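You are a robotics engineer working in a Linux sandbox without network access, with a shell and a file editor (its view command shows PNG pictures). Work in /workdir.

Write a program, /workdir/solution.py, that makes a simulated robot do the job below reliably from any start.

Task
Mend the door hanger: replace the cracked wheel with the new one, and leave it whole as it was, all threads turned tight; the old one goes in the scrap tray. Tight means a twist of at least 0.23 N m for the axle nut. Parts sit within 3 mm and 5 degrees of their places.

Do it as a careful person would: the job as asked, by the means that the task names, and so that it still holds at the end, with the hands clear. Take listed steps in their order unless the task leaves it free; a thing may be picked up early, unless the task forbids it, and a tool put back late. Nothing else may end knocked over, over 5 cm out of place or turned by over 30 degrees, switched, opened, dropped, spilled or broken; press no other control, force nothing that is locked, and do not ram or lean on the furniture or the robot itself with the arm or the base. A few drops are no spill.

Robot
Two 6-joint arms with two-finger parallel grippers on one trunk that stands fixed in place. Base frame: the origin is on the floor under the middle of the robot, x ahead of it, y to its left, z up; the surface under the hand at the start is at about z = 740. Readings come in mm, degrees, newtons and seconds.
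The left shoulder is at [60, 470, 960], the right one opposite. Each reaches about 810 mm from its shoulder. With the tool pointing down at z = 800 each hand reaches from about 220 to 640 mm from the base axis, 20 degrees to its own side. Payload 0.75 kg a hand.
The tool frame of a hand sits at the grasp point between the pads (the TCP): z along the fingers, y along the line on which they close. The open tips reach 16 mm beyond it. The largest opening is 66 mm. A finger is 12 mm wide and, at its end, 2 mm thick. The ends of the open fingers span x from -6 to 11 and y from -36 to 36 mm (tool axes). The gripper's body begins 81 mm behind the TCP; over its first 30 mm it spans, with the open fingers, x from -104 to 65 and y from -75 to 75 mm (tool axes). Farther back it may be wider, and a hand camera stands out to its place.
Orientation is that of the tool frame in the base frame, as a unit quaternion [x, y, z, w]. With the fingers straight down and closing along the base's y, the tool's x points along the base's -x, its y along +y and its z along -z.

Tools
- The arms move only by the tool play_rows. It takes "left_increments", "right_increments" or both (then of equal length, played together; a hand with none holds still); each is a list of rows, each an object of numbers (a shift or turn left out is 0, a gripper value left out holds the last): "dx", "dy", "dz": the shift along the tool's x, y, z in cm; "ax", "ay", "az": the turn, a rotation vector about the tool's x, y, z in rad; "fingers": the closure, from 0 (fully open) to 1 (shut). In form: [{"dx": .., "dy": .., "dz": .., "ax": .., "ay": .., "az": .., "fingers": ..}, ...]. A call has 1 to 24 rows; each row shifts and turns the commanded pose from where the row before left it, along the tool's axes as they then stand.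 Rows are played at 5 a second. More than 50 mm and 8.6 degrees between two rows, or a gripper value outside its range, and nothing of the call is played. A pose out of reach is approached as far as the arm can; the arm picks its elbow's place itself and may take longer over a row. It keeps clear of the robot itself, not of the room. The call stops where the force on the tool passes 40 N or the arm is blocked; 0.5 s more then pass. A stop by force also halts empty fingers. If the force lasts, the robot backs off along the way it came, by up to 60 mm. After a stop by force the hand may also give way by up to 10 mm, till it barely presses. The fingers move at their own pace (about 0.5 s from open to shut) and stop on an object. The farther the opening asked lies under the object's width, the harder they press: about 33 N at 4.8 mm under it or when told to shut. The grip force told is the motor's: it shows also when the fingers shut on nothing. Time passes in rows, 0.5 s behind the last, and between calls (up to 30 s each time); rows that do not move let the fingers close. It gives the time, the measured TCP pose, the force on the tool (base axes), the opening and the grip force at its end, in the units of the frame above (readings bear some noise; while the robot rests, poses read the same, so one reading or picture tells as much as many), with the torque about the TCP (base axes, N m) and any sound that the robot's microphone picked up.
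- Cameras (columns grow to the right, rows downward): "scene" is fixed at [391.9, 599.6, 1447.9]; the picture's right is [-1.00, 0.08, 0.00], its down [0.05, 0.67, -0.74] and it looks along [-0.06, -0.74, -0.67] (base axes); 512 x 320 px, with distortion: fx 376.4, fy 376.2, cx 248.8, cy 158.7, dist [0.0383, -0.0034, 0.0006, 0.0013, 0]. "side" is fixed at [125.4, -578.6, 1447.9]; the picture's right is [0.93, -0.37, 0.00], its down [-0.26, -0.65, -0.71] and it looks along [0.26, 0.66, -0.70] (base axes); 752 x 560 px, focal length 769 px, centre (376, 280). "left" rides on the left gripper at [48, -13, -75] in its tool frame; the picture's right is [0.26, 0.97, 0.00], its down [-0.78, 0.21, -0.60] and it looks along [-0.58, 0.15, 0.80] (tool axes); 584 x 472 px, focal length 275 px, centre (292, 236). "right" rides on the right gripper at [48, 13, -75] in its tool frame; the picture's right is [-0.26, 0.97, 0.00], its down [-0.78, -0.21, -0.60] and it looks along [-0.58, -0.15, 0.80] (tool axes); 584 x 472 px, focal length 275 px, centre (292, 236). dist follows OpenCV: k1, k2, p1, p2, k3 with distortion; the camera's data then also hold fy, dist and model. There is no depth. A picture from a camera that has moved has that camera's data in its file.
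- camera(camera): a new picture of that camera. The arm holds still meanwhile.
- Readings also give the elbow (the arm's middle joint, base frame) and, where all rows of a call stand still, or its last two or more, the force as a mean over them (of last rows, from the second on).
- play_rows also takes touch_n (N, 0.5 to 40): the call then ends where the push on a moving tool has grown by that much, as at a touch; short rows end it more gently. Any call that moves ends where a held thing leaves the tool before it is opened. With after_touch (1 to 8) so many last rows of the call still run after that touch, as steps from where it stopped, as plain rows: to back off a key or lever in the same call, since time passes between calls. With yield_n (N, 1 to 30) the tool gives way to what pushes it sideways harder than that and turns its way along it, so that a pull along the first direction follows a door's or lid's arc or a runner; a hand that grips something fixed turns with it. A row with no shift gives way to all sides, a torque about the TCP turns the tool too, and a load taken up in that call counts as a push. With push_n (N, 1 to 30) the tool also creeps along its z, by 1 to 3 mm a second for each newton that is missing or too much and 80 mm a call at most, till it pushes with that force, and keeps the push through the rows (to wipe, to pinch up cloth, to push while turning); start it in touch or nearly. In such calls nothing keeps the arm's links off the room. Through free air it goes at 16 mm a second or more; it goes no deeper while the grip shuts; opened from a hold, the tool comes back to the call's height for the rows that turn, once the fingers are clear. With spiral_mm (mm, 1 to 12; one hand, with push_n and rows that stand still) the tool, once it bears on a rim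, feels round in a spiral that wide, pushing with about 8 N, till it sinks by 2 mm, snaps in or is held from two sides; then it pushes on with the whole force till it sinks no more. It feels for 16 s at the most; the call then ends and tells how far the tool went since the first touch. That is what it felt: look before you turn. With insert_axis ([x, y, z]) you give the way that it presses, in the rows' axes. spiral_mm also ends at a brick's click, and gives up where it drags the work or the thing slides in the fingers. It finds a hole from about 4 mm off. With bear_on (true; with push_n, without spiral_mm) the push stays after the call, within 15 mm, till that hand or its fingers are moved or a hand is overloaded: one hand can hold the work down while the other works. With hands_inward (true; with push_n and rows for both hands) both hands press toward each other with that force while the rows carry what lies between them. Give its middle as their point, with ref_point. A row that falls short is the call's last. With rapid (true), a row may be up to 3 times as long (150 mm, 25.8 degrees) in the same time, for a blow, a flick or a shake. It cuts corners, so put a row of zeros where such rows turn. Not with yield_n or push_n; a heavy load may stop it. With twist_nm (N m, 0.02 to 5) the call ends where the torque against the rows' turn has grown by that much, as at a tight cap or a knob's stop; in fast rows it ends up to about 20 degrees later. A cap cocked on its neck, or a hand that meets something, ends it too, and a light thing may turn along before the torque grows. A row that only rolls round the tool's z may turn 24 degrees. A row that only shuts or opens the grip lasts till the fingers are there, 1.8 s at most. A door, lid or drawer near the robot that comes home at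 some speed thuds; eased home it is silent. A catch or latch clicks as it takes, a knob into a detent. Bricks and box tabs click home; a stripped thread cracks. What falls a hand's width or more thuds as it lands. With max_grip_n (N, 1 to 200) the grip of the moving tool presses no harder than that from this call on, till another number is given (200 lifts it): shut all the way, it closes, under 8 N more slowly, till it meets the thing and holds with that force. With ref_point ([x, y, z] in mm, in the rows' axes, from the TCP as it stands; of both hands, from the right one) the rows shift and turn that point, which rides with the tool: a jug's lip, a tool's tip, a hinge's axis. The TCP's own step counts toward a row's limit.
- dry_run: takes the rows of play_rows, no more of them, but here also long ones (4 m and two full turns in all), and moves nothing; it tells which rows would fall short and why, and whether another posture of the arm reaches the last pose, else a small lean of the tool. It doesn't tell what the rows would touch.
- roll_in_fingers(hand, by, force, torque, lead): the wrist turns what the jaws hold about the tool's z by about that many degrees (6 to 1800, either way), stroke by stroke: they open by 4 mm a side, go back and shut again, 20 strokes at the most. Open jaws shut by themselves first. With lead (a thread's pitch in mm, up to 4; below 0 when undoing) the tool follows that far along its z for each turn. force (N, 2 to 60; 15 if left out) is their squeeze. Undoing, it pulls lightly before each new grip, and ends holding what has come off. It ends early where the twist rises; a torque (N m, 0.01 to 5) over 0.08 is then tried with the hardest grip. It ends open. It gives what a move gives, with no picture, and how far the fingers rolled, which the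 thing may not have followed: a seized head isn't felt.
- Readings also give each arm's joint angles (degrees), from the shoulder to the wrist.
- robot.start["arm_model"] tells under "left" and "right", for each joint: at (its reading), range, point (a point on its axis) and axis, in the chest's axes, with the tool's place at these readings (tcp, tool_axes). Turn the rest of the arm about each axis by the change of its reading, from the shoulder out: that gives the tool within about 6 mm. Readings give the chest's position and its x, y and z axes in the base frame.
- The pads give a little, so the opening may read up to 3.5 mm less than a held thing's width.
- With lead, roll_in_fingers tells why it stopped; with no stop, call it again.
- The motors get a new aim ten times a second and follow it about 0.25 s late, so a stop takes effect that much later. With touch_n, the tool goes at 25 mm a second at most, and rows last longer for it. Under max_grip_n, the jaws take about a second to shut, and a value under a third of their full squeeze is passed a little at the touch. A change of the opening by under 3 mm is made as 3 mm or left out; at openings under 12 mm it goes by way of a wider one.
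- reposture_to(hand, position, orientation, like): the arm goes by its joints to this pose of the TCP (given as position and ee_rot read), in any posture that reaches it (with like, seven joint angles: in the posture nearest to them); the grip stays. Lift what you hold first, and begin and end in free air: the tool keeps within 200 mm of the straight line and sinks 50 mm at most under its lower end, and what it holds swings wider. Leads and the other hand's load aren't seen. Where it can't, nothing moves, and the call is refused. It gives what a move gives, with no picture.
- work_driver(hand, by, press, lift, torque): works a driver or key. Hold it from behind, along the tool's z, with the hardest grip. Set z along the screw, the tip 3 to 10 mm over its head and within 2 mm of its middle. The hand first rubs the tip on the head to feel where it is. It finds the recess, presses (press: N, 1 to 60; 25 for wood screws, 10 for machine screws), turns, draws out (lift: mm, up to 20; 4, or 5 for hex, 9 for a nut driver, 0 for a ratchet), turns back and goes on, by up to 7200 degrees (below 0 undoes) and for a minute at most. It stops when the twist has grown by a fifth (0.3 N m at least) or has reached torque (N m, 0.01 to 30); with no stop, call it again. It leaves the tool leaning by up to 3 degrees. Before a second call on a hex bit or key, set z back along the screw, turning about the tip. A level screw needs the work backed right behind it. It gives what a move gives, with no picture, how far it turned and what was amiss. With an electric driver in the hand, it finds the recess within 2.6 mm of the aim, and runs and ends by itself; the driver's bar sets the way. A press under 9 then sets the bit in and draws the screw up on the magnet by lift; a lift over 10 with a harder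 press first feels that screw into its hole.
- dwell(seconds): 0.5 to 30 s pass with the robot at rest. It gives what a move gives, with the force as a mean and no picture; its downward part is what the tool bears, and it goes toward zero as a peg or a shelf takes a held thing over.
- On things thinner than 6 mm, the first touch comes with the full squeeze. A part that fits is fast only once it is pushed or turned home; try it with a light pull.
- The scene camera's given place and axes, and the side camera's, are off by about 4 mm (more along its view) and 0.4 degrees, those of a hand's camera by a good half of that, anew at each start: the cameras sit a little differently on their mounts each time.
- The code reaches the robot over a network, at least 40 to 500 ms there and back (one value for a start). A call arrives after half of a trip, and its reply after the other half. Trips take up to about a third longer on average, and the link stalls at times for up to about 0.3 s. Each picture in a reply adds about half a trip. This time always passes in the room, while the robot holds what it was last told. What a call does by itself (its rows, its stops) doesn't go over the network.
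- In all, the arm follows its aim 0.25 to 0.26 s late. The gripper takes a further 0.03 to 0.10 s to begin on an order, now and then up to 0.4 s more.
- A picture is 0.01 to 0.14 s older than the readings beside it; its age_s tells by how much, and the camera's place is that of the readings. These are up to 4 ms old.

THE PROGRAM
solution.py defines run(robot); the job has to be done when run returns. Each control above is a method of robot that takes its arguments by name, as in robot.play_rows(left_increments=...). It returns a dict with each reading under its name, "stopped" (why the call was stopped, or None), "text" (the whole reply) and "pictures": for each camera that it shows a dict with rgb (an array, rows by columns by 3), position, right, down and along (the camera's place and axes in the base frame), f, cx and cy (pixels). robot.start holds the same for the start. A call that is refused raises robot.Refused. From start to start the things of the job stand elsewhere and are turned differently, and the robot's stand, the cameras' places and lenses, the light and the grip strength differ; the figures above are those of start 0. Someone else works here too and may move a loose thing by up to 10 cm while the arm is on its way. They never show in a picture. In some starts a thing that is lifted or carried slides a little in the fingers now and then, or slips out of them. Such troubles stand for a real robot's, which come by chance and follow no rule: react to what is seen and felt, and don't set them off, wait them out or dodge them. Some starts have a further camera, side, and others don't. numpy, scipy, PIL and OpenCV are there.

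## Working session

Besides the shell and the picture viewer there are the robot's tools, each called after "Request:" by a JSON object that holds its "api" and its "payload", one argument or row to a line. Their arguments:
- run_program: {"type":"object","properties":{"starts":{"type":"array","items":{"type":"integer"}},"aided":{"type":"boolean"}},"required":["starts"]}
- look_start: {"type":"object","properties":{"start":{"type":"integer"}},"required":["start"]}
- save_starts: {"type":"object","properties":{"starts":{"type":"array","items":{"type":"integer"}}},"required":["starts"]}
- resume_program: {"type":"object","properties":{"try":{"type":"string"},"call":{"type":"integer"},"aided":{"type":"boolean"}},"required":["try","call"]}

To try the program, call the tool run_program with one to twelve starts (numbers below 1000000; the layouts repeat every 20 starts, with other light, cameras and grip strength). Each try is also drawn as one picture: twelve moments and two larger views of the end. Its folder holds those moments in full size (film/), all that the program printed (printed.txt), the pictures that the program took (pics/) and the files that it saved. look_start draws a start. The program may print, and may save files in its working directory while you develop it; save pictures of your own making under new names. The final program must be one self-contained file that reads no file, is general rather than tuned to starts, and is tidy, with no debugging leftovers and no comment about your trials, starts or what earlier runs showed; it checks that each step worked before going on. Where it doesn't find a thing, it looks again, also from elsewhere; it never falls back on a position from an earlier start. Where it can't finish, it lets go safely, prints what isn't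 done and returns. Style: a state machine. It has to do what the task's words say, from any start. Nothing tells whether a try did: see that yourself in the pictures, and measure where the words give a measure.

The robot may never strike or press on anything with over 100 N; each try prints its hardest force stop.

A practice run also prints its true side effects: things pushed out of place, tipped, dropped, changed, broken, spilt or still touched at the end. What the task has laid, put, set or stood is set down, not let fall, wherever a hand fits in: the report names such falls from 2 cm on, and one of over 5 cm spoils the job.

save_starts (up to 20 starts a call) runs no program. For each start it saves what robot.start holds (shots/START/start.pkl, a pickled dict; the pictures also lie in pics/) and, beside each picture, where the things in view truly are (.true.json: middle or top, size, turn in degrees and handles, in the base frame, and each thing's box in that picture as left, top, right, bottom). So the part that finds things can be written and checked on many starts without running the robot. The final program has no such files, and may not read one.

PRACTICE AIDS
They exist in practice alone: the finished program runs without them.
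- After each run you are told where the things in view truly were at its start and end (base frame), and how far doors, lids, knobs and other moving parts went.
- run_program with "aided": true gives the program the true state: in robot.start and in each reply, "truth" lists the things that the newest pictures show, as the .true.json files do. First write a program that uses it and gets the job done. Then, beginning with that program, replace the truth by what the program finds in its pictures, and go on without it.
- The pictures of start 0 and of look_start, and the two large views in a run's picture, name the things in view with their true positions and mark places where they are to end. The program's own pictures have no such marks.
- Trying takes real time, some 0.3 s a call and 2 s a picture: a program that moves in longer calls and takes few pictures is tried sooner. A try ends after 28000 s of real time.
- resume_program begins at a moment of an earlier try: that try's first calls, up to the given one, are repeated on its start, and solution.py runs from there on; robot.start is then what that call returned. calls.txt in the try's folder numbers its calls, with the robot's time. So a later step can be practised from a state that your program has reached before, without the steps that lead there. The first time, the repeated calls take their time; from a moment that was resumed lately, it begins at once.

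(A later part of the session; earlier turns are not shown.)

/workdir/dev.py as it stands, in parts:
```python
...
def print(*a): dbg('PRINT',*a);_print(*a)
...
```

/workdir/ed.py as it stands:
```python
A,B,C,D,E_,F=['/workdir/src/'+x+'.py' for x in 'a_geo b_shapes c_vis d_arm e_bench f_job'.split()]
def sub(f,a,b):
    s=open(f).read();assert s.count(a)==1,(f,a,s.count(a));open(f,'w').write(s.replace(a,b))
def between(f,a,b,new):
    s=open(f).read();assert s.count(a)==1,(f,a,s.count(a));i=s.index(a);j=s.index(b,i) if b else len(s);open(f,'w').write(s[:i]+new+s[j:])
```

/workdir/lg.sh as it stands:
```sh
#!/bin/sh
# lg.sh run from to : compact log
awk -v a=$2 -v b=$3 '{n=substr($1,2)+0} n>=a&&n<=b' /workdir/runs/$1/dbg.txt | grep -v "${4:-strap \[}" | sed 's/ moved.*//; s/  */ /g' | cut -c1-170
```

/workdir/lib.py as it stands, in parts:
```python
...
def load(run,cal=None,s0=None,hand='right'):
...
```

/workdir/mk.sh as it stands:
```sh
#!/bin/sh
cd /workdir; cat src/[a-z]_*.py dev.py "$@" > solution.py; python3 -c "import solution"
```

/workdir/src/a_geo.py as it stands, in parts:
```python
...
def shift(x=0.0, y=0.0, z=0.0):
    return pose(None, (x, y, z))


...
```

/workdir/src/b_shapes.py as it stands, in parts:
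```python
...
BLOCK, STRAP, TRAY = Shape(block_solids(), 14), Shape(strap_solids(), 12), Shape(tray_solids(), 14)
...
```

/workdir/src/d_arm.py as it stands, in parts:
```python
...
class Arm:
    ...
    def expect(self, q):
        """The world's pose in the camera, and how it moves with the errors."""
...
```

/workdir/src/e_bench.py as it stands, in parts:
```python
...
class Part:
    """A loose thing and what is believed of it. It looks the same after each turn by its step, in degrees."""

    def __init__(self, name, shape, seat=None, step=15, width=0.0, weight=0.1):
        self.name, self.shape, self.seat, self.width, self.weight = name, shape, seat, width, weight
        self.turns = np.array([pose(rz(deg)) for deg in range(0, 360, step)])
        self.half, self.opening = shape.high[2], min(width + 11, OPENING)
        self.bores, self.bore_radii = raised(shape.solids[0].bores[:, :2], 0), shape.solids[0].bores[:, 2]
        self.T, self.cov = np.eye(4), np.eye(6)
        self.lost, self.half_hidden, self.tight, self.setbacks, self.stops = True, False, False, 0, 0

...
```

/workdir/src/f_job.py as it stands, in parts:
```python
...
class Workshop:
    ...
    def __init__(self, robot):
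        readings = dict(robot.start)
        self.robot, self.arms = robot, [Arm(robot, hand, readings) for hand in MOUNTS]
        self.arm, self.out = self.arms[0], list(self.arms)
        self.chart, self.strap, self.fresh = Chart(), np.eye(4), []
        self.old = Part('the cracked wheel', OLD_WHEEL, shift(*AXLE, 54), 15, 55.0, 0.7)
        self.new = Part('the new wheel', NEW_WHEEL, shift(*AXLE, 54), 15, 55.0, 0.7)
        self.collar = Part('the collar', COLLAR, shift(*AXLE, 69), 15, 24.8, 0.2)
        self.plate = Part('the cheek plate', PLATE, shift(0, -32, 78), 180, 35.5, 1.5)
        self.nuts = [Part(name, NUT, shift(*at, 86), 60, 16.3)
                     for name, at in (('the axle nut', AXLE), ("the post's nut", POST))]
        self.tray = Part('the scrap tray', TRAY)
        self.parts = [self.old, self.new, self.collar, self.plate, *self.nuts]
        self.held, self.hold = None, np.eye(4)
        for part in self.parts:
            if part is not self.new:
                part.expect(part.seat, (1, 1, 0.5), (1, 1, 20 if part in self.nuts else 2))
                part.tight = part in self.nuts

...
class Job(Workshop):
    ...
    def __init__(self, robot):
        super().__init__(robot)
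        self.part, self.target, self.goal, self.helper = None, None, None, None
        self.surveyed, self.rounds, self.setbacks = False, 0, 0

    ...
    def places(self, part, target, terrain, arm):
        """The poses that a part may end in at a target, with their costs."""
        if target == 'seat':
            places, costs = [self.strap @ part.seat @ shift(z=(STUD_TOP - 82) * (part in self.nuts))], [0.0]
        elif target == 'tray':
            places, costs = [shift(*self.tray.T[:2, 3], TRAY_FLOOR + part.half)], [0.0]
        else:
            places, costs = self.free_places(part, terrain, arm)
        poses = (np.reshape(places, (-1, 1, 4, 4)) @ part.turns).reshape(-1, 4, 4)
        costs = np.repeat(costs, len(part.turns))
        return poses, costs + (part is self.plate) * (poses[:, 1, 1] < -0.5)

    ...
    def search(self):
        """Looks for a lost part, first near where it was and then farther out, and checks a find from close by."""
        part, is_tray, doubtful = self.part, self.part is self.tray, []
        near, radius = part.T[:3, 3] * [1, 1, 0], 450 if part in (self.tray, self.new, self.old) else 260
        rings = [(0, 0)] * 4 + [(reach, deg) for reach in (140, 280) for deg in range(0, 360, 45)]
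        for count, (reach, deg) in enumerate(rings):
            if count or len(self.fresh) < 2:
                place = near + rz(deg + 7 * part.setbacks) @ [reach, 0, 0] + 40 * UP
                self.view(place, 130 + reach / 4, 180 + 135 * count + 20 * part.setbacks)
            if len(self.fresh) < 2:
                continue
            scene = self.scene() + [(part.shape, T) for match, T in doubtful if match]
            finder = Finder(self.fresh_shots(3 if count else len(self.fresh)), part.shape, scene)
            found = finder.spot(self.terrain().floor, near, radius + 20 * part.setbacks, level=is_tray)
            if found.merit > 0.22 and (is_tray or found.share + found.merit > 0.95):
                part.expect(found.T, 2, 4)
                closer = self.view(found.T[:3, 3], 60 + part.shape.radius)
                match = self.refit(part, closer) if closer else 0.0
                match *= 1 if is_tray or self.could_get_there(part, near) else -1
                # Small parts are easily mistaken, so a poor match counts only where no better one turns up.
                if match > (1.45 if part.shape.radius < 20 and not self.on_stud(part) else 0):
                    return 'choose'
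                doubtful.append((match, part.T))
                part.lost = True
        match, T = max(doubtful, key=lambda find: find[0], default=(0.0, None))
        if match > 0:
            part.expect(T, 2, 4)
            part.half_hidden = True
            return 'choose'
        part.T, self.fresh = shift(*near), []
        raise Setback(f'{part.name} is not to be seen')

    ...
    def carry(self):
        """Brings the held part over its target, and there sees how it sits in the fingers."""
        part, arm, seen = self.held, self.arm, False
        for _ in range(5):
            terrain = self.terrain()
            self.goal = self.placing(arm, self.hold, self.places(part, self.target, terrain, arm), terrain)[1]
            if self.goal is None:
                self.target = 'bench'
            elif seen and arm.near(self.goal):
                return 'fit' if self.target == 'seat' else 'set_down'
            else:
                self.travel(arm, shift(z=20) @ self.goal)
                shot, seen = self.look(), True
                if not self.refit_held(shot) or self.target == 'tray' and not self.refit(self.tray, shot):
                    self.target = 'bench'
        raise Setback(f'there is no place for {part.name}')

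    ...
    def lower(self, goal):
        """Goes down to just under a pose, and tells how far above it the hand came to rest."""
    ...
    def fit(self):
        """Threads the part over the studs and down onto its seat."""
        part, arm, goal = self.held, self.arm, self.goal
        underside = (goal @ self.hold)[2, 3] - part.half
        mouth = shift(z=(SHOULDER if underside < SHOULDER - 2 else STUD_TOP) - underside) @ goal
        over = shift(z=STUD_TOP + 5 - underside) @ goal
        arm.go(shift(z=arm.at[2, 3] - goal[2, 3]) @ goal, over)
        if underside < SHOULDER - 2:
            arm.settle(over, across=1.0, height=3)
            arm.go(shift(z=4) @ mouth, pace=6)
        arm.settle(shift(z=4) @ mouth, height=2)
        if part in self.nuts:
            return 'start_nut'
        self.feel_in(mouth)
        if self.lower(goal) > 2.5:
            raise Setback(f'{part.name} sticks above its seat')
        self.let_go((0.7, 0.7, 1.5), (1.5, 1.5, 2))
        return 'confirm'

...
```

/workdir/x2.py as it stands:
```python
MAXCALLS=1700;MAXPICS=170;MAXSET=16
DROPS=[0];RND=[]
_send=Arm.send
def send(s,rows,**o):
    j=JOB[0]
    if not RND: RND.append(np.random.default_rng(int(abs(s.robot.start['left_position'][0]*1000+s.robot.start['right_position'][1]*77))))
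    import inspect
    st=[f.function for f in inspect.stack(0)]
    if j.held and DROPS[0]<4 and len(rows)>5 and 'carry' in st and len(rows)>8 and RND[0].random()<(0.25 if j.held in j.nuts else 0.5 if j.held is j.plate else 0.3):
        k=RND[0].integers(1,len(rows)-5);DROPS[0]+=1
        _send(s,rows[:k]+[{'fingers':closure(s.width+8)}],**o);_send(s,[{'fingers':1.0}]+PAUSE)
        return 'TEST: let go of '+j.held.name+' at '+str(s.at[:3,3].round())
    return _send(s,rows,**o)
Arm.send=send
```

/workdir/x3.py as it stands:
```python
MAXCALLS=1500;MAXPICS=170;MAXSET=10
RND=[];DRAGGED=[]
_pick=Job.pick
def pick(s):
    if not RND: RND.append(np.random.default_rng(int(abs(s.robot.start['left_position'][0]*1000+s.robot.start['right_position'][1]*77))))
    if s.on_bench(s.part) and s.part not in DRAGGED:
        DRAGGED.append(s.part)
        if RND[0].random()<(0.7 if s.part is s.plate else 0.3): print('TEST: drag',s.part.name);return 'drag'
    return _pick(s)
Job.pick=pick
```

View /workdir/v/m.png

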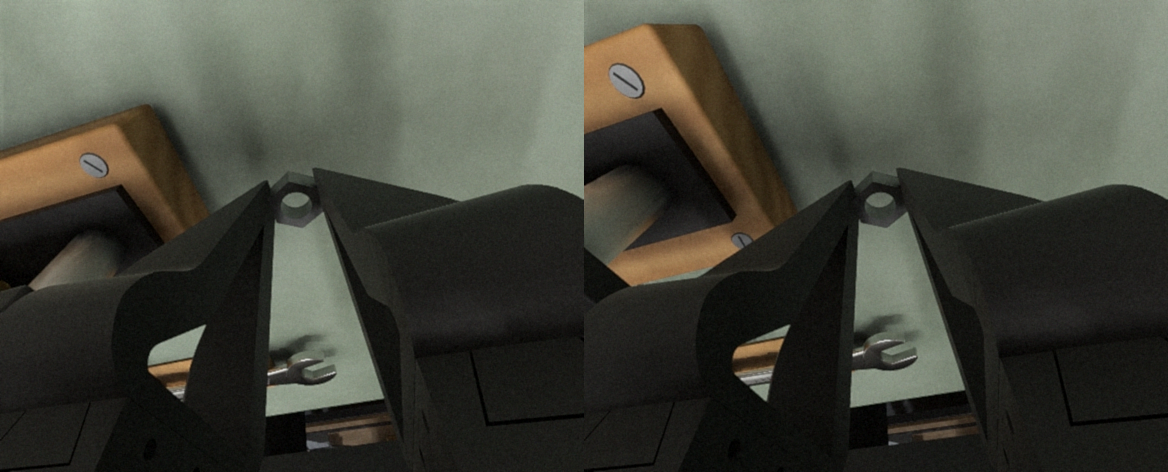

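```bash
cd /workdir && ./lg.sh 033_start141 324 348 'strap \[\|learn'; python3 - <<'EOF'
import pickle,numpy as np
L=pickle.load(open('/workdir/runs/033_start141/log.pkl','rb'))
for i in range(327,337):
    n,k,r=L[i];rows=k['right_increments'];print(i,len(rows),np.round([sum(x.get(c,0) for x in rows) for c in('dx','dy','dz')],2),r['right_position'],r.get('right_mean force'),r['right_wrist_force'])
EOF
```

```text
[324] go [ 0.36 -140.13 47.68] miss [ 0.06 -0.13 0.53 0.04 -0.17 -0.11] F [-0.11 0.63 -7.3 ] w 16.1
[325] fly right [ -1.74 1.21 129.66] yaw 120.15 lean 7.89 slack 14.01 at [ 0.14 0.26 131.36]
[326] track axle nut pic [45] share 0.93 merit 0.43 [ 0.39 -0.22 113.59] tilt 3.17 yaw -179.84 ERR [ 0.39 -1.22 0.59] 3
[326] == fit the axle nut seat right t=763
[327] go [ -0.34 0.58 117.76] miss [ 3.08 0.21 4.42 0.16 -0.29 0.25] F [4.7 4.13 6.11] w 16.0
[333] settled 6 [-0.18 0.21 0.26 -0.63 -0.58 -0.27]
[333] == start_nut the axle nut seat right t=776
[334] STOPPED stopped in row 3 (right hand): the force on the tool passed its limit at 40 N (the readings are from after the stop); the commanded pose is now the measured
[335] PRINT Setback in start_nut: stopped in row 3 (right hand): the force on the tool passed its limit at 40 N (the readings are from after the stop); the commanded pose
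[335] == recover the axle nut seat right t=781
[336] go [ -0.19 -0.82 132.26] miss [-0.54 -0.88 -1.55 -0.36 0.3 -0.12] F [ 1.84 1.8 -6. ] w 16.0
[336] == carry the axle nut seat right t=783
[337] fly right [ -0.34 0.58 132.76] yaw 119.5 lean 10.79 slack 13.84 at [ 0.43 -0.05 135.37]
[338] track axle nut pic [46] share 0.83 merit 0.32 [ 0.47 -0.2 117.58] tilt 6.19 yaw 179.57 ERR [ 0.47 -1.2 0.58] 6
[338] == fit the axle nut seat right t=787
[339] go [ 1.15 -0.51 117.68] miss [ 0.81 -0.71 -1.62 0.54 -0.11 0.28] F [1.65 1.42 3.67] w 16.0
[345] settled 6 [-0.2 -0.01 -0.4 0.04 -0.21 -0.24]
[345] == start_nut the axle nut seat right t=803
[346] go [ 1.15 -0.51 110.68] miss [-0.12 0.69 -1.96 0.11 0. -0.04] F [19.21 15.29 2.1 ] w 16.0
[347] go [ -1.46 0.03 108.68] miss [ 0.14 0.6 -3.97 -0.33 0.43 0.26] F [ -9.76 -12.14 2.45] w 16.0
[348] grip 27.3 27.0 0.0
[348] == confirm the axle nut seat right t=814
327 6 [0.5  0.25 1.64] [466.1, -43.1, 854.3] [4.7, 4.13, 6.11] [-2.1, -2.7, 4.2]
328 5 [ 0.05 -0.64 -0.85] [470.4, -41.4, 862.5] [-18.23, -16.05, -1.06] [-17.8, -15.9, -0.7]
329 5 [0.22 0.35 0.69] [470.7, -43.5, 858.2] [-3.62, -2.71, 2.04] [-0.3, 1.0, 2.9]
330 5 [-0.52 -0.11 -1.23] [470.2, -44.0, 858.7] [-6.3, -6.33, -2.14] [-4.2, -4.5, -1.4]
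331 5 [-0.11 -0.05 -0.25] [468.8, -42.5, 855.6] [5.93, 5.73, -0.72] [13.6, 13.4, 0.1]
332 5 [0.11 0.01 0.33] [469.6, -44.0, 857.1] [-10.25, -9.52, -3.07] [-10.5, -9.9, -3.4]
333 5 [-0.11 -0.07 -0.14] [469.5, -43.0, 857.3] [6.01, 5.09, 0.2] [6.7, 5.3, -0.2]
334 6 [0.42 0.3  1.73] [469.6, -43.8, 855.1] None [-4.1, -3.2, -0.8]
335 4 [0. 0. 0.] [469.5, -44.3, 854.2] [18.2, 16.43, 4.8] [18.4, 15.8, 4.2]
336 7 [-0.92 -0.49 -4.05] [470.1, -43.3, 874.7] [1.84, 1.8, -6.0] [3.3, 2.2, -6.3]
```

```bash
cd /workdir && ./lg.sh 033_start133 250 301 'strap \[\|learn' | cut -c1-140; ./lg.sh 033_start133 516 529 'strap \[\|learn' | cut -c1-140
```

```text
[250] go [ -27.39 -244.91 34.95] miss [-0.93 -0.1 -1.3 0.19 0.15 0.13] F [ 4.64 1.56 -8.39] w 55.0
[250] == carry the new wheel seat right t=574
[251] go [ -26.46 -244.8 86.13] miss [ 2.19 1.01 0.61 0.06 -0.06 -0.48] F [-1.6 -0.33 -9.14] w 55.0
[252] fly right [-1.3 -5.1 78.98] yaw -118.94 lean 24.74 slack 31.23 at [ -1.6 -6.86 128.24]
[253] track new wheel pic [33] share 0.82 merit 0.64 [ 1.33 -1.5 122.51] tilt 0.54 yaw -119.36 ERR [ 0.31 -0.53 0.51] 0
[256] fly right [-2.78 -4.47 79.76] yaw -133.96 lean 23.91 slack 29.88 at [ -2.72 -3.87 127.96]
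[257] track new wheel pic [34] share 0.83 merit 0.67 [ 1.4 0.66 122.18] tilt 0.14 yaw -134.73 ERR [ 0.38 -0.37 0.18] 1
[257] == fit the new wheel seat right t=601
[258] go [ -2.67 -4.07 112.75] miss [ 0.67 -1.41 -3.13 -0.19 0.22 -0.5 ] F [2.45 4.14 3.66] w 55.0
[259] settled 1 [ 0.25 -0.21 1.11 0.06 0.18 -0.17]
[260] go [-2.67 -4.07 94.75] miss [ 0.75 0.32 -0.5 0.48 -0.37 0.08] F [0.73 1.47 3.48] w 55.0
[262] settled 2 [-0.41 -0.13 -0.01 0.34 0.1 -0.03]
[263] go [-2.67 -4.07 83.75] miss [-0.19 0.03 -1.09 0.15 0.1 -0.05] F [1.34 2.4 3.74] w 55.0
[264] go [-2.67 -4.07 57.75] miss [-0.56 -0.17 -5.99 0.1 0.46 -0.5 ] F [ 3.18 4.83 10.4 ] w 55.0
[265] go [-2.67 -4.07 57.75] miss [-1. -0.22 -5.64 0.26 0.3 -0.58] F [-12.55 -16.23 12.52] w 55.0
[265] PRINT Setback in fit: the new wheel sticks above its seat
[265] == recover the new wheel seat right t=621
[266] go [ -1.66 -3.85 117.75] miss [-0.4 -0.81 7.2 -0.36 -0.08 0.28] F [-0.34 -0.5 -8.56] w 55.0
[267] go [ -1.66 -3.85 117.75] miss [ 0.12 -0.21 0.21 0.04 -0.13 0.1 ] F [ 0.43 -0.26 -8.5 ] w 55.0
[267] == carry the new wheel seat right t=627
[268] go [ -1.79 -3.64 131.64] miss [ 0.19 0.44 -0.17 0.02 0.11 -0.18] F [-0.29 -0.08 -8.23] w 55.0
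[269] fly right [-2.67 -4.07 79.75] yaw -134.11 lean 23.79 slack 29.24 at [ -3.1 -4.2 130.84]
[270] track new wheel pic [35] share 0.83 merit 0.66 [ 0.88 0.24 125.04] tilt 0.78 yaw -134.04 ERR [ 0.85 -0.78 0.04] 0
[270] == fit the new wheel seat right t=633
[271] go [ -2.3 -3.54 112.85] miss [ 1.15 0.68 -1.32 0.01 -0.03 0.31] F [2.72 3.28 3.71] w 55.0
[274] settled 3 [ 0.14 1.11 -2.73 0.08 0.1 0.05]
[275] go [-2.3 -3.54 94.85] miss [ 0.1 -0.89 -0.93 -0.61 0.12 0.01] F [2.86 4.18 3.33] w 55.0
[280] settled 5 [-0.14 0.44 0.2 0.08 -0.09 0.15]
[281] go [-2.3 -3.54 83.85] miss [ 0.75 0.61 -0.18 0.05 0.06 -0.3 ] F [-0.21 -0.15 3.23] w 55.0
[282] go [-2.3 -3.54 57.85] miss [-0.15 -0.05 -4.96 0.16 0.12 -0.26] F [-14.79 -19.74 7.89] w 55.0
[283] go [-2.3 -3.54 57.85] miss [-0.45 -0.2 -4.56 0.18 0.26 -0.33] F [-3.4 -3.58 13.53] w 55.0
[283] PRINT Setback in fit: the new wheel sticks above its seat
[283] == recover the new wheel seat right t=663
[284] go [ -1.85 -3.34 117.84] miss [-0.16 0.16 7.5 -0.37 0.22 0.17] F [-0.24 -1. -8.43] w 55.0
[285] go [ -1.85 -3.34 117.84] miss [-0.54 0.43 -2.03 0.23 -0.05 0.19] F [-15.51 -21.5 -1.99] w 55.0
[285] == carry the new wheel seat right t=668
[286] go [ -1.31 -3.77 131.81] miss [-0.74 -1.22 -1.57 -0.23 0.06 0.1 ] F [-0.31 -0.2 -6.17] w 55.0
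[287] fly right [-2.3 -3.54 79.85] yaw -134.1 lean 22.93 slack 25.84 at [ -3.53 -4.37 126.64]
[288] track new wheel pic [36] share 0.82 merit 0.64 [ 0.32 -0.1 120.77] tilt 0.17 yaw -134.36 ERR [ 0.3 -0.13 0.77] 1
[288] == fit the new wheel seat right t=674
[289] go [ -2.53 -3.08 112.82] miss [ 1.61 2.68 2.69 0.39 -0.15 -0.32] F [4.06 5.01 3.64] w 55.0
[291] settled 2 [-1.01 -0.5 -1.11 -0.34 0.35 -0.06]
[292] go [-2.53 -3.08 94.82] miss [ 0.16 0.44 -0.51 0.02 -0.21 0.42] F [1.68 2.16 3.44] w 55.0
[295] settled 3 [-0.02 0.45 -0.76 0.14 -0.03 -0.11]
[296] go [-2.53 -3.08 83.82] miss [-0.25 0.38 -0.93 -0.11 -0.03 0.41] F [-4.27 -5.28 2.89] w 55.0
[297] go [-2.53 -3.08 57.82] miss [-0.67 0.28 -3.67 0.38 0.72 -0.62] F [0.77 0.82 8.83] w 55.0
[298] go [-2.53 -3.08 57.82] miss [-0.7 0.28 -3.61 0.32 0.63 -0.72] F [-20.28 -27.06 7.88] w 55.0
[299] grip 66.0 65.9 0.0
[299] == confirm the new wheel seat right t=701
[300] go [-1.59 -1.42 96.02] miss [ 0.73 -0.87 -0.31 -0.74 0.24 -0.11] F [11.51 16.29 -5.13] w 65.9
[301] fly right [ -1.59 -1.42 106.17] yaw -134.08 lean 23.06 slack 21.58 at [ -0.41 0.39 116.19]
[516] grip 34.0 34.2 0.0
[519] settled 3 [-0.88 -0.94 -2.35 -0.15 0.29 -0.19]
[520] roll 300.0 twist 131.8 torque 0.03 w 34.2 [ 0.82 -64.16 110.13] F [ -8.8 -10.6 -2.7]
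[525] settled 5 [-0.65 -0.41 -3.73 -0.31 0.25 -0.03]
[526] grip 0 0.0 20.5
[526] PRINT Setback in screw: the fingers did not close on the post's nut
[526] == recover the post's nut seat right t=1134
[526] == screw the post's nut seat right t=1134
[527] go [ 3.9 -63.77 127.53] miss [ 0.43 -0.32 2.58 0.01 0.02 -0.06] F [10.96 11.9 -0.06] w 0.0
[528] fly right [ 0.71 -63.9 143.87] yaw -176.25 lean 6.0 slack 3.35 at [ 0.99 -63.77 141.05]
[529] track axle nut pic [53] share 0.95 merit 0.83 [ 2.06 -63.43 92.38] tilt 0.31 yaw -115.37 ERR [1.06 0.57 0.38] 0
```

```bash
cd /workdir && python3 - <<'EOF'
from ed import *
sub(F,"""        for _ in range(5):
            terrain = self.terrain()
            self.goal =""","""        for attempt in range(6):
            # The hand's own shadow can make each place look taken once the hand is over it.
            if attempt < 4:
                terrain = self.terrain()
            self.goal =""")
sub(F,"        if self.lower(goal) > 2.5:\n","        if self.lower(goal) > 2.5 + min(part.setbacks, 3):\n")
EOF
./mk.sh x3.py; echo ok
```

```text
ok
```

Request:
{"api": "run_program", "payload": {
  "starts": [110,115,119,117,143,146,149,151],
  "aided": true
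}}

```text
start 110: the program ran to its end; ended at 1274 s after 616 calls; force stops 0; side effects: none; picture: runs/034_start110/film.png
truly, at the start (base frame, mm): new wheel middle [290.0, -376.0, 751.0], turned 120.0 degrees; cheek plate middle [470.0, -177.0, 818.0], turned -90.0 degrees; axle nut middle [470.0, -145.0, 826.0], turned -90.0 degrees; axle nut middle [470.0, -209.0, 826.0], turned -90.0 degrees; cracked wheel middle [470.0, -145.0, 794.0], turned -90.0 degrees; scrap top [333.0, 82.0, 744.0], turned -81.0 degrees; scrap tray middle [333.0, 82.0, 754.0], turned -81.0 degrees; star knob middle [340.0, 249.0, 754.0], turned 0.0 degrees; brass liner middle [420.0, 259.0, 762.0], turned 0.0 degrees; thumb nut middle [267.0, 242.0, 749.0], turned 0.0 degrees; drill bushing middle [480.0, 259.0, 763.0], turned 0.0 degrees; combination spanner middle [305.0, -188.0, 757.0], turned -103.0 degrees; brass liner middle [420.0, 321.0, 762.0], turned 0.0 degrees; star knob middle [340.0, 329.0, 754.0], turned 0.0 degrees; spanner rest middle [305.0, -188.0, 747.0], turned -103.0 degrees; thick washer middle [270.0, 305.0, 744.0], turned 0.0 degrees
truly, at the end (base frame, mm): new wheel middle [469.0, -145.0, 794.0], turned 121.0 degrees; brass collar middle [469.0, -145.0, 809.0], turned -101.0 degrees; cheek plate middle [469.0, -177.0, 818.0], turned 89.0 degrees; axle nut middle [469.0, -145.0, 826.0], turned 75.0 degrees; axle nut middle [468.0, -209.0, 826.0], turned 75.0 degrees; cracked wheel middle [332.0, 83.0, 755.0], turned -105.0 degrees; scrap top [332.0, 82.0, 744.0], turned -81.0 degrees; star knob middle [340.0, 329.0, 754.0], turned 0.0 degrees; keeper bar middle [305.0, 445.0, 751.0], turned -78.0 degrees; thick washer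 middle [270.0, 365.0, 744.0], turned 0.0 degrees; thick washer middle [270.0, 305.0, 744.0], turned 0.0 degrees; star knob middle [340.0, 249.0, 754.0], turned 0.0 degrees; nylon liner middle [348.0, -470.0, 748.0], turned -115.0 degrees; thumb nut middle [267.0, 242.0, 749.0], turned 0.0 degrees; combination spanner middle [305.0, -188.0, 757.0], turned -103.0 degrees; nylon liner middle [360.0, -545.0, 748.0], turned -75.0 degrees
TEST: drag the new wheel
Setback in pick: the robot's own body is in the way
Setback in pick: the robot's own body is in the way
TEST: drag the collar
TEST: drag the cheek plate
Setback in screw: stopped in row 5 (right hand): the held thing left the tool; the commanded pose is now the measured one
The hanger is mended.
calls 617 pics 73 real 1184 wait 1009 undone 0

start 115: the program ran to its end; ended at 1245 s after 590 calls; force stops 0; side effects: none; picture: runs/034_start115/film.png
truly, at the start (base frame, mm): new wheel middle [472.0, -284.0, 751.0], turned 120.0 degrees; brass collar middle [520.0, -95.0, 809.0], turned -90.0 degrees; cheek plate middle [520.0, -127.0, 818.0], turned -90.0 degrees; axle nut middle [520.0, -95.0, 826.0], turned -90.0 degrees; axle nut middle [520.0, -159.0, 826.0], turned -90.0 degrees; cracked wheel middle [520.0, -95.0, 794.0], turned -90.0 degrees; scrap top [364.0, 123.0, 744.0], turned -115.0 degrees; combination spanner middle [316.0, -76.0, 757.0], turned -82.0 degrees; spanner rest middle [316.0, -76.0, 747.0], turned -82.0 degrees; scrap tray middle [364.0, 123.0, 754.0], turned -115.0 degrees; hanger strap middle [520.0, -43.0, 801.0], turned -90.0 degrees; thumb nut middle [317.0, 292.0, 749.0], turned 0.0 degrees; star knob middle [390.0, 299.0, 754.0], turned 0.0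 degrees; brass liner middle [470.0, 309.0, 762.0], turned 0.0 degrees; thick washer middle [320.0, 355.0, 744.0], turned 0.0 degrees; drill bushing middle [530.0, 309.0, 763.0], turned 0.0 degrees
truly, at the end (base frame, mm): brass collar middle [521.0, -95.0, 779.0], turned -90.0 degrees; new wheel middle [521.0, -95.0, 794.0], turned -11.0 degrees; brass collar middle [521.0, -95.0, 809.0], turned -41.0 degrees; cheek plate middle [521.0, -127.0, 818.0], turned -90.0 degrees; axle nut middle [521.0, -95.0, 826.0], turned -45.0 degrees; axle nut middle [521.0, -159.0, 826.0], turned 76.0 degrees; cracked wheel middle [364.0, 124.0, 755.0], turned -102.0 degrees; scrap top [364.0, 123.0, 744.0], turned -115.0 degrees; star knob middle [390.0, 379.0, 754.0], turned 0.0 degrees; thick washer middle [320.0, 355.0, 744.0], turned 0.0 degrees; thick washer middle [320.0, 415.0, 744.0], turned 0.0 degrees; thumb nut middle [317.0, 292.0, 749.0], turned 0.0 degrees; star knob middle [390.0, 299.0, 754.0], turned 0.0 degrees; keeper bar middle [355.0, 495.0, 751.0], turned -78.0 degrees; nylon liner middle [398.0, -420.0, 748.0], turned -115.0 degrees; brass liner middle [470.0, 371.0, 762.0], turned 0.0 degrees
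TEST: drag the new wheel
TEST: drag the cheek plate
Setback in carry: stopped in row 8 (right hand): the held thing left the tool; the commanded pose is now the measured one
TEST: drag the axle nut
The hanger is mended.
calls 591 pics 82 real 1143 wait 967 undone 0

start 119: the program ran to its end; ended at 1393 s after 550 calls; force stops 0; side effects: none; picture: runs/034_start119/film.png
truly, at the start (base frame, mm): new wheel middle [417.0, -257.0, 751.0], turned -170.0 degrees; brass collar middle [470.0, -45.0, 809.0], turned -90.0 degrees; cheek plate middle [470.0, -77.0, 818.0], turned -90.0 degrees; axle nut middle [470.0, -45.0, 826.0], turned -90.0 degrees; axle nut middle [470.0, -109.0, 826.0], turned -90.0 degrees; cracked wheel middle [470.0, -45.0, 794.0], turned -90.0 degrees; scrap top [325.0, 168.0, 744.0], turned -89.0 degrees; scrap tray middle [325.0, 168.0, 754.0], turned -89.0 degrees; combination spanner middle [337.0, -20.0, 757.0], turned -121.0 degrees; hanger strap middle [470.0, 7.0, 801.0], turned -90.0 degrees; spanner rest middle [337.0, -20.0, 747.0], turned -121.0 degrees; star knob middle [340.0, 349.0, 754.0], turned 0.0 degrees; thumb nut middle [267.0, 342.0, 749.0], turned 0.0 degrees; brass liner middle [420.0, 359.0, 762.0], turned 0.0 degrees; drill bushing middle [480.0, 359.0, 763.0], turned 0.0 degrees; leaflet middle [637.0, 13.0, 873.0], turned -95.0 degrees
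truly, at the end (base frame, mm): new wheel middle [471.0, -45.0, 794.0], turned 85.0 degrees; brass collar middle [471.0, -45.0, 809.0], turned 85.0 degrees; cheek plate middle [470.0, -76.0, 818.0], turned -90.0 degrees; axle nut middle [471.0, -45.0, 826.0], turned -105.0 degrees; axle nut middle [471.0, -109.0, 826.0], turned 12.0 degrees; cracked wheel middle [331.0, 168.0, 755.0], turned -83.0 degrees; scrap top [330.0, 166.0, 744.0], turned -89.0 degrees; star knob middle [340.0, 349.0, 754.0], turned 0.0 degrees; star knob middle [340.0, 429.0, 754.0], turned 0.0 degrees; thumb nut middle [267.0, 342.0, 749.0], turned 0.0 degrees; thick washer middle [270.0, 405.0, 744.0], turned 0.0 degrees; nylon liner middle [348.0, -370.0, 748.0], turned -115.0 degrees; brass liner middle [420.0, 359.0, 762.0], turned 0.0 degrees; rubber buffer middle [290.0, -470.0, 749.0], turned 0.0 degrees; nylon liner middle [360.0, -445.0, 748.0], turned -75.0 degrees; thick washer middle [270.0, 465.0, 744.0], turned 0.0 degrees
Setback in unscrew: the fingers did not close on the post's nut
Setback in pick: stopped in row 9 (left hand): the held thing left the tool; the commanded pose is now the measured one
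TEST: drag the new wheel
TEST: drag the collar
The hanger is mended.
calls 551 pics 65 real 1224 wait 1064 undone 0

start 117: the program ran to its end; ended at 1137 s after 522 calls; force stops 0; side effects: none; picture: runs/034_start117/film.png
truly, at the start (base frame, mm): new wheel middle [379.0, -395.0, 751.0], turned -42.0 degrees; cheek plate middle [470.0, -177.0, 818.0], turned -90.0 degrees; axle nut middle [470.0, -145.0, 826.0], turned -90.0 degrees; axle nut middle [470.0, -209.0, 826.0], turned -90.0 degrees; cracked wheel middle [470.0, -145.0, 794.0], turned -90.0 degrees; scrap top [400.0, 140.0, 744.0], turned -62.0 degrees; combination spanner middle [353.0, -180.0, 757.0], turned -65.0 degrees; scrap tray middle [400.0, 140.0, 754.0], turned -62.0 degrees; spanner rest middle [353.0, -180.0, 747.0], turned -65.0 degrees; star knob middle [340.0, 249.0, 754.0], turned 0.0 degrees; hanger strap middle [470.0, -93.0, 801.0], turned -90.0 degrees; brass liner middle [420.0, 259.0, 762.0], turned 0.0 degrees; thumb nut middle [267.0, 242.0, 749.0], turned 0.0 degrees; drill bushing middle [480.0, 259.0, 763.0], turned 0.0 degrees; brass liner middle [420.0, 321.0, 762.0], turned 0.0 degrees; star knob middle [340.0, 329.0, 754.0], turned 0.0 degrees
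truly, at the end (base frame, mm): new wheel middle [471.0, -144.0, 794.0], turned -42.0 degrees; cheek plate middle [472.0, -176.0, 818.0], turned -90.0 degrees; axle nut middle [471.0, -144.0, 826.0], turned 77.0 degrees; axle nut middle [472.0, -208.0, 826.0], turned 19.0 degrees; cracked wheel middle [401.0, 139.0, 755.0], turned -10.0 degrees; scrap top [400.0, 140.0, 744.0], turned -62.0 degrees; star knob middle [340.0, 329.0, 754.0], turned 0.0 degrees; keeper bar middle [305.0, 445.0, 751.0], turned -78.0 degrees; thick washer middle [270.0, 365.0, 744.0], turned 0.0 degrees; brass liner middle [420.0, 321.0, 762.0], turned 0.0 degrees; thick washer middle [270.0, 305.0, 744.0], turned 0.0 degrees; nylon liner middle [348.0, -470.0, 748.0], turned -115.0 degrees; star knob middle [340.0, 249.0, 754.0], turned 0.0 degrees; thumb nut middle [267.0, 242.0, 749.0], turned 0.0 degrees; brass liner middle [420.0, 259.0, 762.0], turned 0.0 degrees; drill bushing middle [480.0, 321.0, 763.0], turned 0.0 degrees
TEST: drag the new wheel
Setback in pick: the fingers did not close on the post's nut
The hanger is mended.
calls 523 pics 62 real 1059 wait 896 undone 0

start 143: the program ran to its end; ended at 1101 s after 538 calls; force stops 0; side effects: none; picture: runs/034_start143/film.png
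truly, at the start (base frame, mm): new wheel middle [416.0, -343.0, 751.0], turned -125.0 degrees; cheek plate middle [520.0, -127.0, 818.0], turned -90.0 degrees; axle nut middle [520.0, -95.0, 826.0], turned -90.0 degrees; axle nut middle [520.0, -159.0, 826.0], turned -90.0 degrees; cracked wheel middle [520.0, -95.0, 794.0], turned -90.0 degrees; scrap top [334.0, 152.0, 744.0], turned -71.0 degrees; scrap tray middle [334.0, 152.0, 754.0], turned -71.0 degrees; combination spanner middle [417.0, -112.0, 757.0], turned -64.0 degrees; spanner rest middle [416.0, -113.0, 747.0], turned -64.0 degrees; hanger strap middle [520.0, -43.0, 801.0], turned -90.0 degrees; star knob middle [390.0, 299.0, 754.0], turned 0.0 degrees; thumb nut middle [317.0, 292.0, 749.0], turned 0.0 degrees; brass liner middle [470.0, 309.0, 762.0], turned 0.0 degrees; drill bushing middle [530.0, 309.0, 763.0], turned 0.0 degrees; thick washer middle [320.0, 355.0, 744.0], turned 0.0 degrees; star knob middle [390.0, 379.0, 754.0], turned 0.0 degrees
truly, at the end (base frame, mm): new wheel middle [520.0, -96.0, 794.0], turned 43.0 degrees; cheek plate middle [520.0, -128.0, 818.0], turned -91.0 degrees; axle nut middle [520.0, -95.0, 826.0], turned 74.0 degrees; axle nut middle [520.0, -159.0, 826.0], turned 16.0 degrees; cracked wheel middle [333.0, 150.0, 755.0], turned -84.0 degrees; scrap top [334.0, 150.0, 744.0], turned -71.0 degrees; star knob middle [390.0, 379.0, 754.0], turned 0.0 degrees; thick washer middle [320.0, 355.0, 744.0], turned 0.0 degrees; thick washer middle [320.0, 415.0, 744.0], turned 0.0 degrees; thumb nut middle [317.0, 292.0, 749.0], turned 0.0 degrees; star knob middle [390.0, 299.0, 754.0], turned 0.0 degrees; nylon liner middle [398.0, -420.0, 748.0], turned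 -115.0 degrees; keeper bar middle [355.0, 495.0, 751.0], turned -78.0 degrees; brass liner middle [470.0, 371.0, 762.0], turned 0.0 degrees; rubber buffer middle [340.0, -520.0, 749.0], turned 0.0 degrees; brass liner middle [470.0, 309.0, 762.0], turned 0.0 degrees
TEST: drag the cheek plate
The hanger is mended.
calls 539 pics 59 real 1020 wait 876 undone 0

start 146: the program ran to its end; ended at 1405 s after 590 calls; force stops 0; side effects: none; picture: runs/034_start146/film.png
truly, at the start (base frame, mm): new wheel middle [322.0, -224.0, 751.0], turned 172.0 degrees; brass collar middle [470.0, -45.0, 809.0], turned -90.0 degrees; cheek plate middle [470.0, -77.0, 818.0], turned -90.0 degrees; axle nut middle [470.0, -45.0, 826.0], turned -90.0 degrees; axle nut middle [470.0, -109.0, 826.0], turned -90.0 degrees; cracked wheel middle [470.0, -45.0, 794.0], turned -90.0 degrees; scrap top [369.0, 194.0, 744.0], turned -99.0 degrees; combination spanner middle [356.0, -43.0, 757.0], turned -60.0 degrees; spanner rest middle [356.0, -43.0, 747.0], turned -60.0 degrees; scrap tray middle [369.0, 194.0, 754.0], turned -99.0 degrees; hanger strap middle [470.0, 7.0, 801.0], turned -90.0 degrees; star knob middle [340.0, 349.0, 754.0], turned 0.0 degrees; thumb nut middle [267.0, 342.0, 749.0], turned 0.0 degrees; brass liner middle [420.0, 359.0, 762.0], turned 0.0 degrees; nylon liner middle [348.0, -370.0, 748.0], turned -115.0 degrees; bolt guide middle [480.0, -360.0, 751.0], turned -84.0 degrees
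truly, at the end (base frame, mm): new wheel middle [469.0, -45.0, 794.0], turned 64.0 degrees; brass collar middle [469.0, -45.0, 809.0], turned -173.0 degrees; cheek plate middle [468.0, -76.0, 818.0], turned -91.0 degrees; axle nut middle [469.0, -45.0, 826.0], turned 75.0 degrees; axle nut middle [468.0, -109.0, 826.0], turned 75.0 degrees; cracked wheel middle [370.0, 193.0, 755.0], turned -90.0 degrees; scrap top [371.0, 192.0, 744.0], turned -102.0 degrees; star knob middle [340.0, 349.0, 754.0], turned 0.0 degrees; star knob middle [340.0, 429.0, 754.0], turned 0.0 degrees; thumb nut middle [267.0, 342.0, 749.0], turned 0.0 degrees; thick washer middle [270.0, 405.0, 744.0], turned 0.0 degrees; brass liner middle [420.0, 359.0, 762.0], turned 0.0 degrees; brass liner middle [420.0, 421.0, 762.0], turned 0.0 degrees; nylon liner middle [348.0, -370.0, 748.0], turned -115.0 degrees; rubber buffer middle [290.0, -470.0, 749.0], turned 0.0 degrees; thick washer middle [270.0, 465.0, 744.0], turned 0.0 degrees
TEST: drag the new wheel
TEST: drag the collar
TEST: drag the axle nut
TEST: drag the post's nut
The hanger is mended.
calls 591 pics 77 real 1225 wait 1049 undone 0

start 149: the program ran to its end; ended at 1283 s after 593 calls; force stops 0; side effects: none; picture: runs/034_start149/film.png
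truly, at the start (base frame, mm): new wheel middle [501.0, -270.0, 751.0], turned 102.0 degrees; cheek plate middle [520.0, -127.0, 818.0], turned -90.0 degrees; axle nut middle [520.0, -95.0, 826.0], turned -90.0 degrees; axle nut middle [520.0, -159.0, 826.0], turned -90.0 degrees; cracked wheel middle [520.0, -95.0, 794.0], turned -90.0 degrees; scrap top [331.0, 118.0, 744.0], turned -95.0 degrees; scrap tray middle [331.0, 118.0, 754.0], turned -95.0 degrees; combination spanner middle [351.0, -87.0, 757.0], turned -115.0 degrees; spanner rest middle [351.0, -87.0, 747.0], turned -115.0 degrees; thumb nut middle [317.0, 292.0, 749.0], turned 0.0 degrees; star knob middle [390.0, 299.0, 754.0], turned 0.0 degrees; hanger strap middle [520.0, -43.0, 801.0], turned -90.0 degrees; brass liner middle [470.0, 309.0, 762.0], turned 0.0 degrees; thick washer middle [320.0, 355.0, 744.0], turned 0.0 degrees; star knob middle [390.0, 379.0, 754.0], turned 0.0 degrees; drill bushing middle [530.0, 309.0, 763.0], turned 0.0 degrees
truly, at the end (base frame, mm): new wheel middle [520.0, -95.0, 794.0], turned 77.0 degrees; brass collar middle [520.0, -95.0, 809.0], turned 138.0 degrees; cheek plate middle [519.0, -126.0, 818.0], turned -90.0 degrees; axle nut middle [520.0, -95.0, 826.0], turned 74.0 degrees; axle nut middle [520.0, -159.0, 826.0], turned 16.0 degrees; cracked wheel middle [328.0, 121.0, 755.0], turned -105.0 degrees; scrap top [326.0, 121.0, 744.0], turned -96.0 degrees; star knob middle [390.0, 379.0, 754.0], turned 0.0 degrees; thick washer middle [320.0, 355.0, 744.0], turned 0.0 degrees; thick washer middle [320.0, 415.0, 744.0], turned 0.0 degrees; thumb nut middle [317.0, 292.0, 749.0], turned 0.0 degrees; star knob middle [390.0, 299.0, 754.0],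 turned 0.0 degrees; keeper bar middle [355.0, 495.0, 751.0], turned -78.0 degrees; nylon liner middle [398.0, -420.0, 748.0], turned -115.0 degrees; brass liner middle [470.0, 371.0, 762.0], turned 0.0 degrees; rubber buffer middle [340.0, -520.0, 749.0], turned 0.0 degrees
TEST: drag the cheek plate
The hanger is mended.
calls 594 pics 69 real 1191 wait 1022 undone 0

start 151: the program ran to its end; ended at 1249 s after 566 calls; force stops 0; side effects: none; picture: runs/034_start151/film.png
truly, at the start (base frame, mm): new wheel middle [439.0, -82.0, 751.0], turned -112.0 degrees; brass collar middle [520.0, -95.0, 809.0], turned -90.0 degrees; cheek plate middle [520.0, -127.0, 818.0], turned -90.0 degrees; axle nut middle [520.0, -95.0, 826.0], turned -90.0 degrees; axle nut middle [520.0, -159.0, 826.0], turned -90.0 degrees; cracked wheel middle [520.0, -95.0, 794.0], turned -90.0 degrees; scrap top [355.0, 127.0, 744.0], turned -111.0 degrees; scrap tray middle [355.0, 127.0, 754.0], turned -111.0 degrees; combination spanner middle [327.0, -89.0, 757.0], turned -72.0 degrees; thumb nut middle [317.0, 292.0, 749.0], turned 0.0 degrees; star knob middle [390.0, 299.0, 754.0], turned 0.0 degrees; spanner rest middle [327.0, -89.0, 747.0], turned -73.0 degrees; brass liner middle [470.0, 309.0, 762.0], turned 0.0 degrees; thick washer middle [320.0, 355.0, 744.0], turned 0.0 degrees; star knob middle [390.0, 379.0, 754.0], turned 0.0 degrees; drill bushing middle [530.0, 309.0, 763.0], turned 0.0 degrees
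truly, at the end (base frame, mm): new wheel middle [520.0, -95.0, 794.0], turned 115.0 degrees; brass collar middle [520.0, -95.0, 809.0], turned -79.0 degrees; cheek plate middle [519.0, -127.0, 818.0], turned -91.0 degrees; axle nut middle [520.0, -95.0, 826.0], turned -166.0 degrees; axle nut middle [519.0, -159.0, 826.0], turned 15.0 degrees; cracked wheel middle [354.0, 127.0, 755.0], turned -98.0 degrees; scrap top [355.0, 127.0, 744.0], turned -111.0 degrees; star knob middle [390.0, 379.0, 754.0], turned 0.0 degrees; thick washer middle [320.0, 355.0, 744.0], turned 0.0 degrees; thick washer middle [320.0, 415.0, 744.0], turned 0.0 degrees; thumb nut middle [317.0, 292.0, 749.0], turned 0.0 degrees; star knob middle [390.0, 299.0, 754.0], turned 0.0 degrees; nylon liner middle [398.0, -420.0, 748.0], turned -115.0 degrees; keeper bar middle [355.0, 495.0, 751.0], turned -78.0 degrees; rubber buffer middle [340.0, -520.0, 749.0], turned 0.0 degrees; brass liner middle [470.0, 371.0, 762.0], turned 0.0 degrees
TEST: drag the new wheel
Setback in fit: the collar does not go onto the studs
The hanger is mended.
calls 567 pics 61 real 1153 wait 1003 undone 0
```

```bash
cd /workdir && python3 - <<'EOF'
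from ed import *
sub(F,"self.tray = Part('the scrap tray', TRAY)","self.tray = Part('the scrap tray', TRAY, None, 180)")
sub(E_,"def __init__(self, name, shape, seat=None, step=15, width=0.0, weight=0.1):","def __init__(self, name, shape, seat, step, width=0.0, weight=0.1):")
sub(F,"""        part, is_tray, doubtful = self.part, self.part is self.tray, []
        near, radius = part.T[:3, 3] * [1, 1, 0], 450""","""        part, before, is_tray, doubtful = self.part, self.part.T, self.part is self.tray, []
        near, radius = before[:3, 3] * [1, 1, 0], 450""")
sub(F,"""                part.expect(found.T, 2, 4)
                closer""","""                part.expect(max(found.T @ part.turns, key=lambda T: T[:3, 1] @ before[:3, 1]), 2, 4)
                closer""")
sub(F,"part.T, self.fresh = shift(*near), []","part.T, self.fresh = before, []")
sub(F,"return poses, costs + (part is self.plate) * (poses[:, 1, 1] < -0.5)","return poses, costs + 3 * (part is self.plate) * (poses[:, 1, 1] < -0.5)")
EOF
grep -n "Part(" src/*.py; ./mk.sh x2.py; echo ok
```

```text
src/f_job.py:21:        self.old = Part('the cracked wheel', OLD_WHEEL, shift(*AXLE, 54), 15, 55.0, 0.7)
src/f_job.py:22:        self.new = Part('the new wheel', NEW_WHEEL, shift(*AXLE, 54), 15, 55.0, 0.7)
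src/f_job.py:23:        self.collar = Part('the collar', COLLAR, shift(*AXLE, 69), 15, 24.8, 0.2)
src/f_job.py:24:        self.plate = Part('the cheek plate', PLATE, shift(0, -32, 78), 180, 35.5, 1.5)
src/f_job.py:25:        self.nuts = [Part(name, NUT, shift(*at, 86), 60, 16.3)
src/f_job.py:27:        self.tray = Part('the scrap tray', TRAY, None, 180)
ok
```

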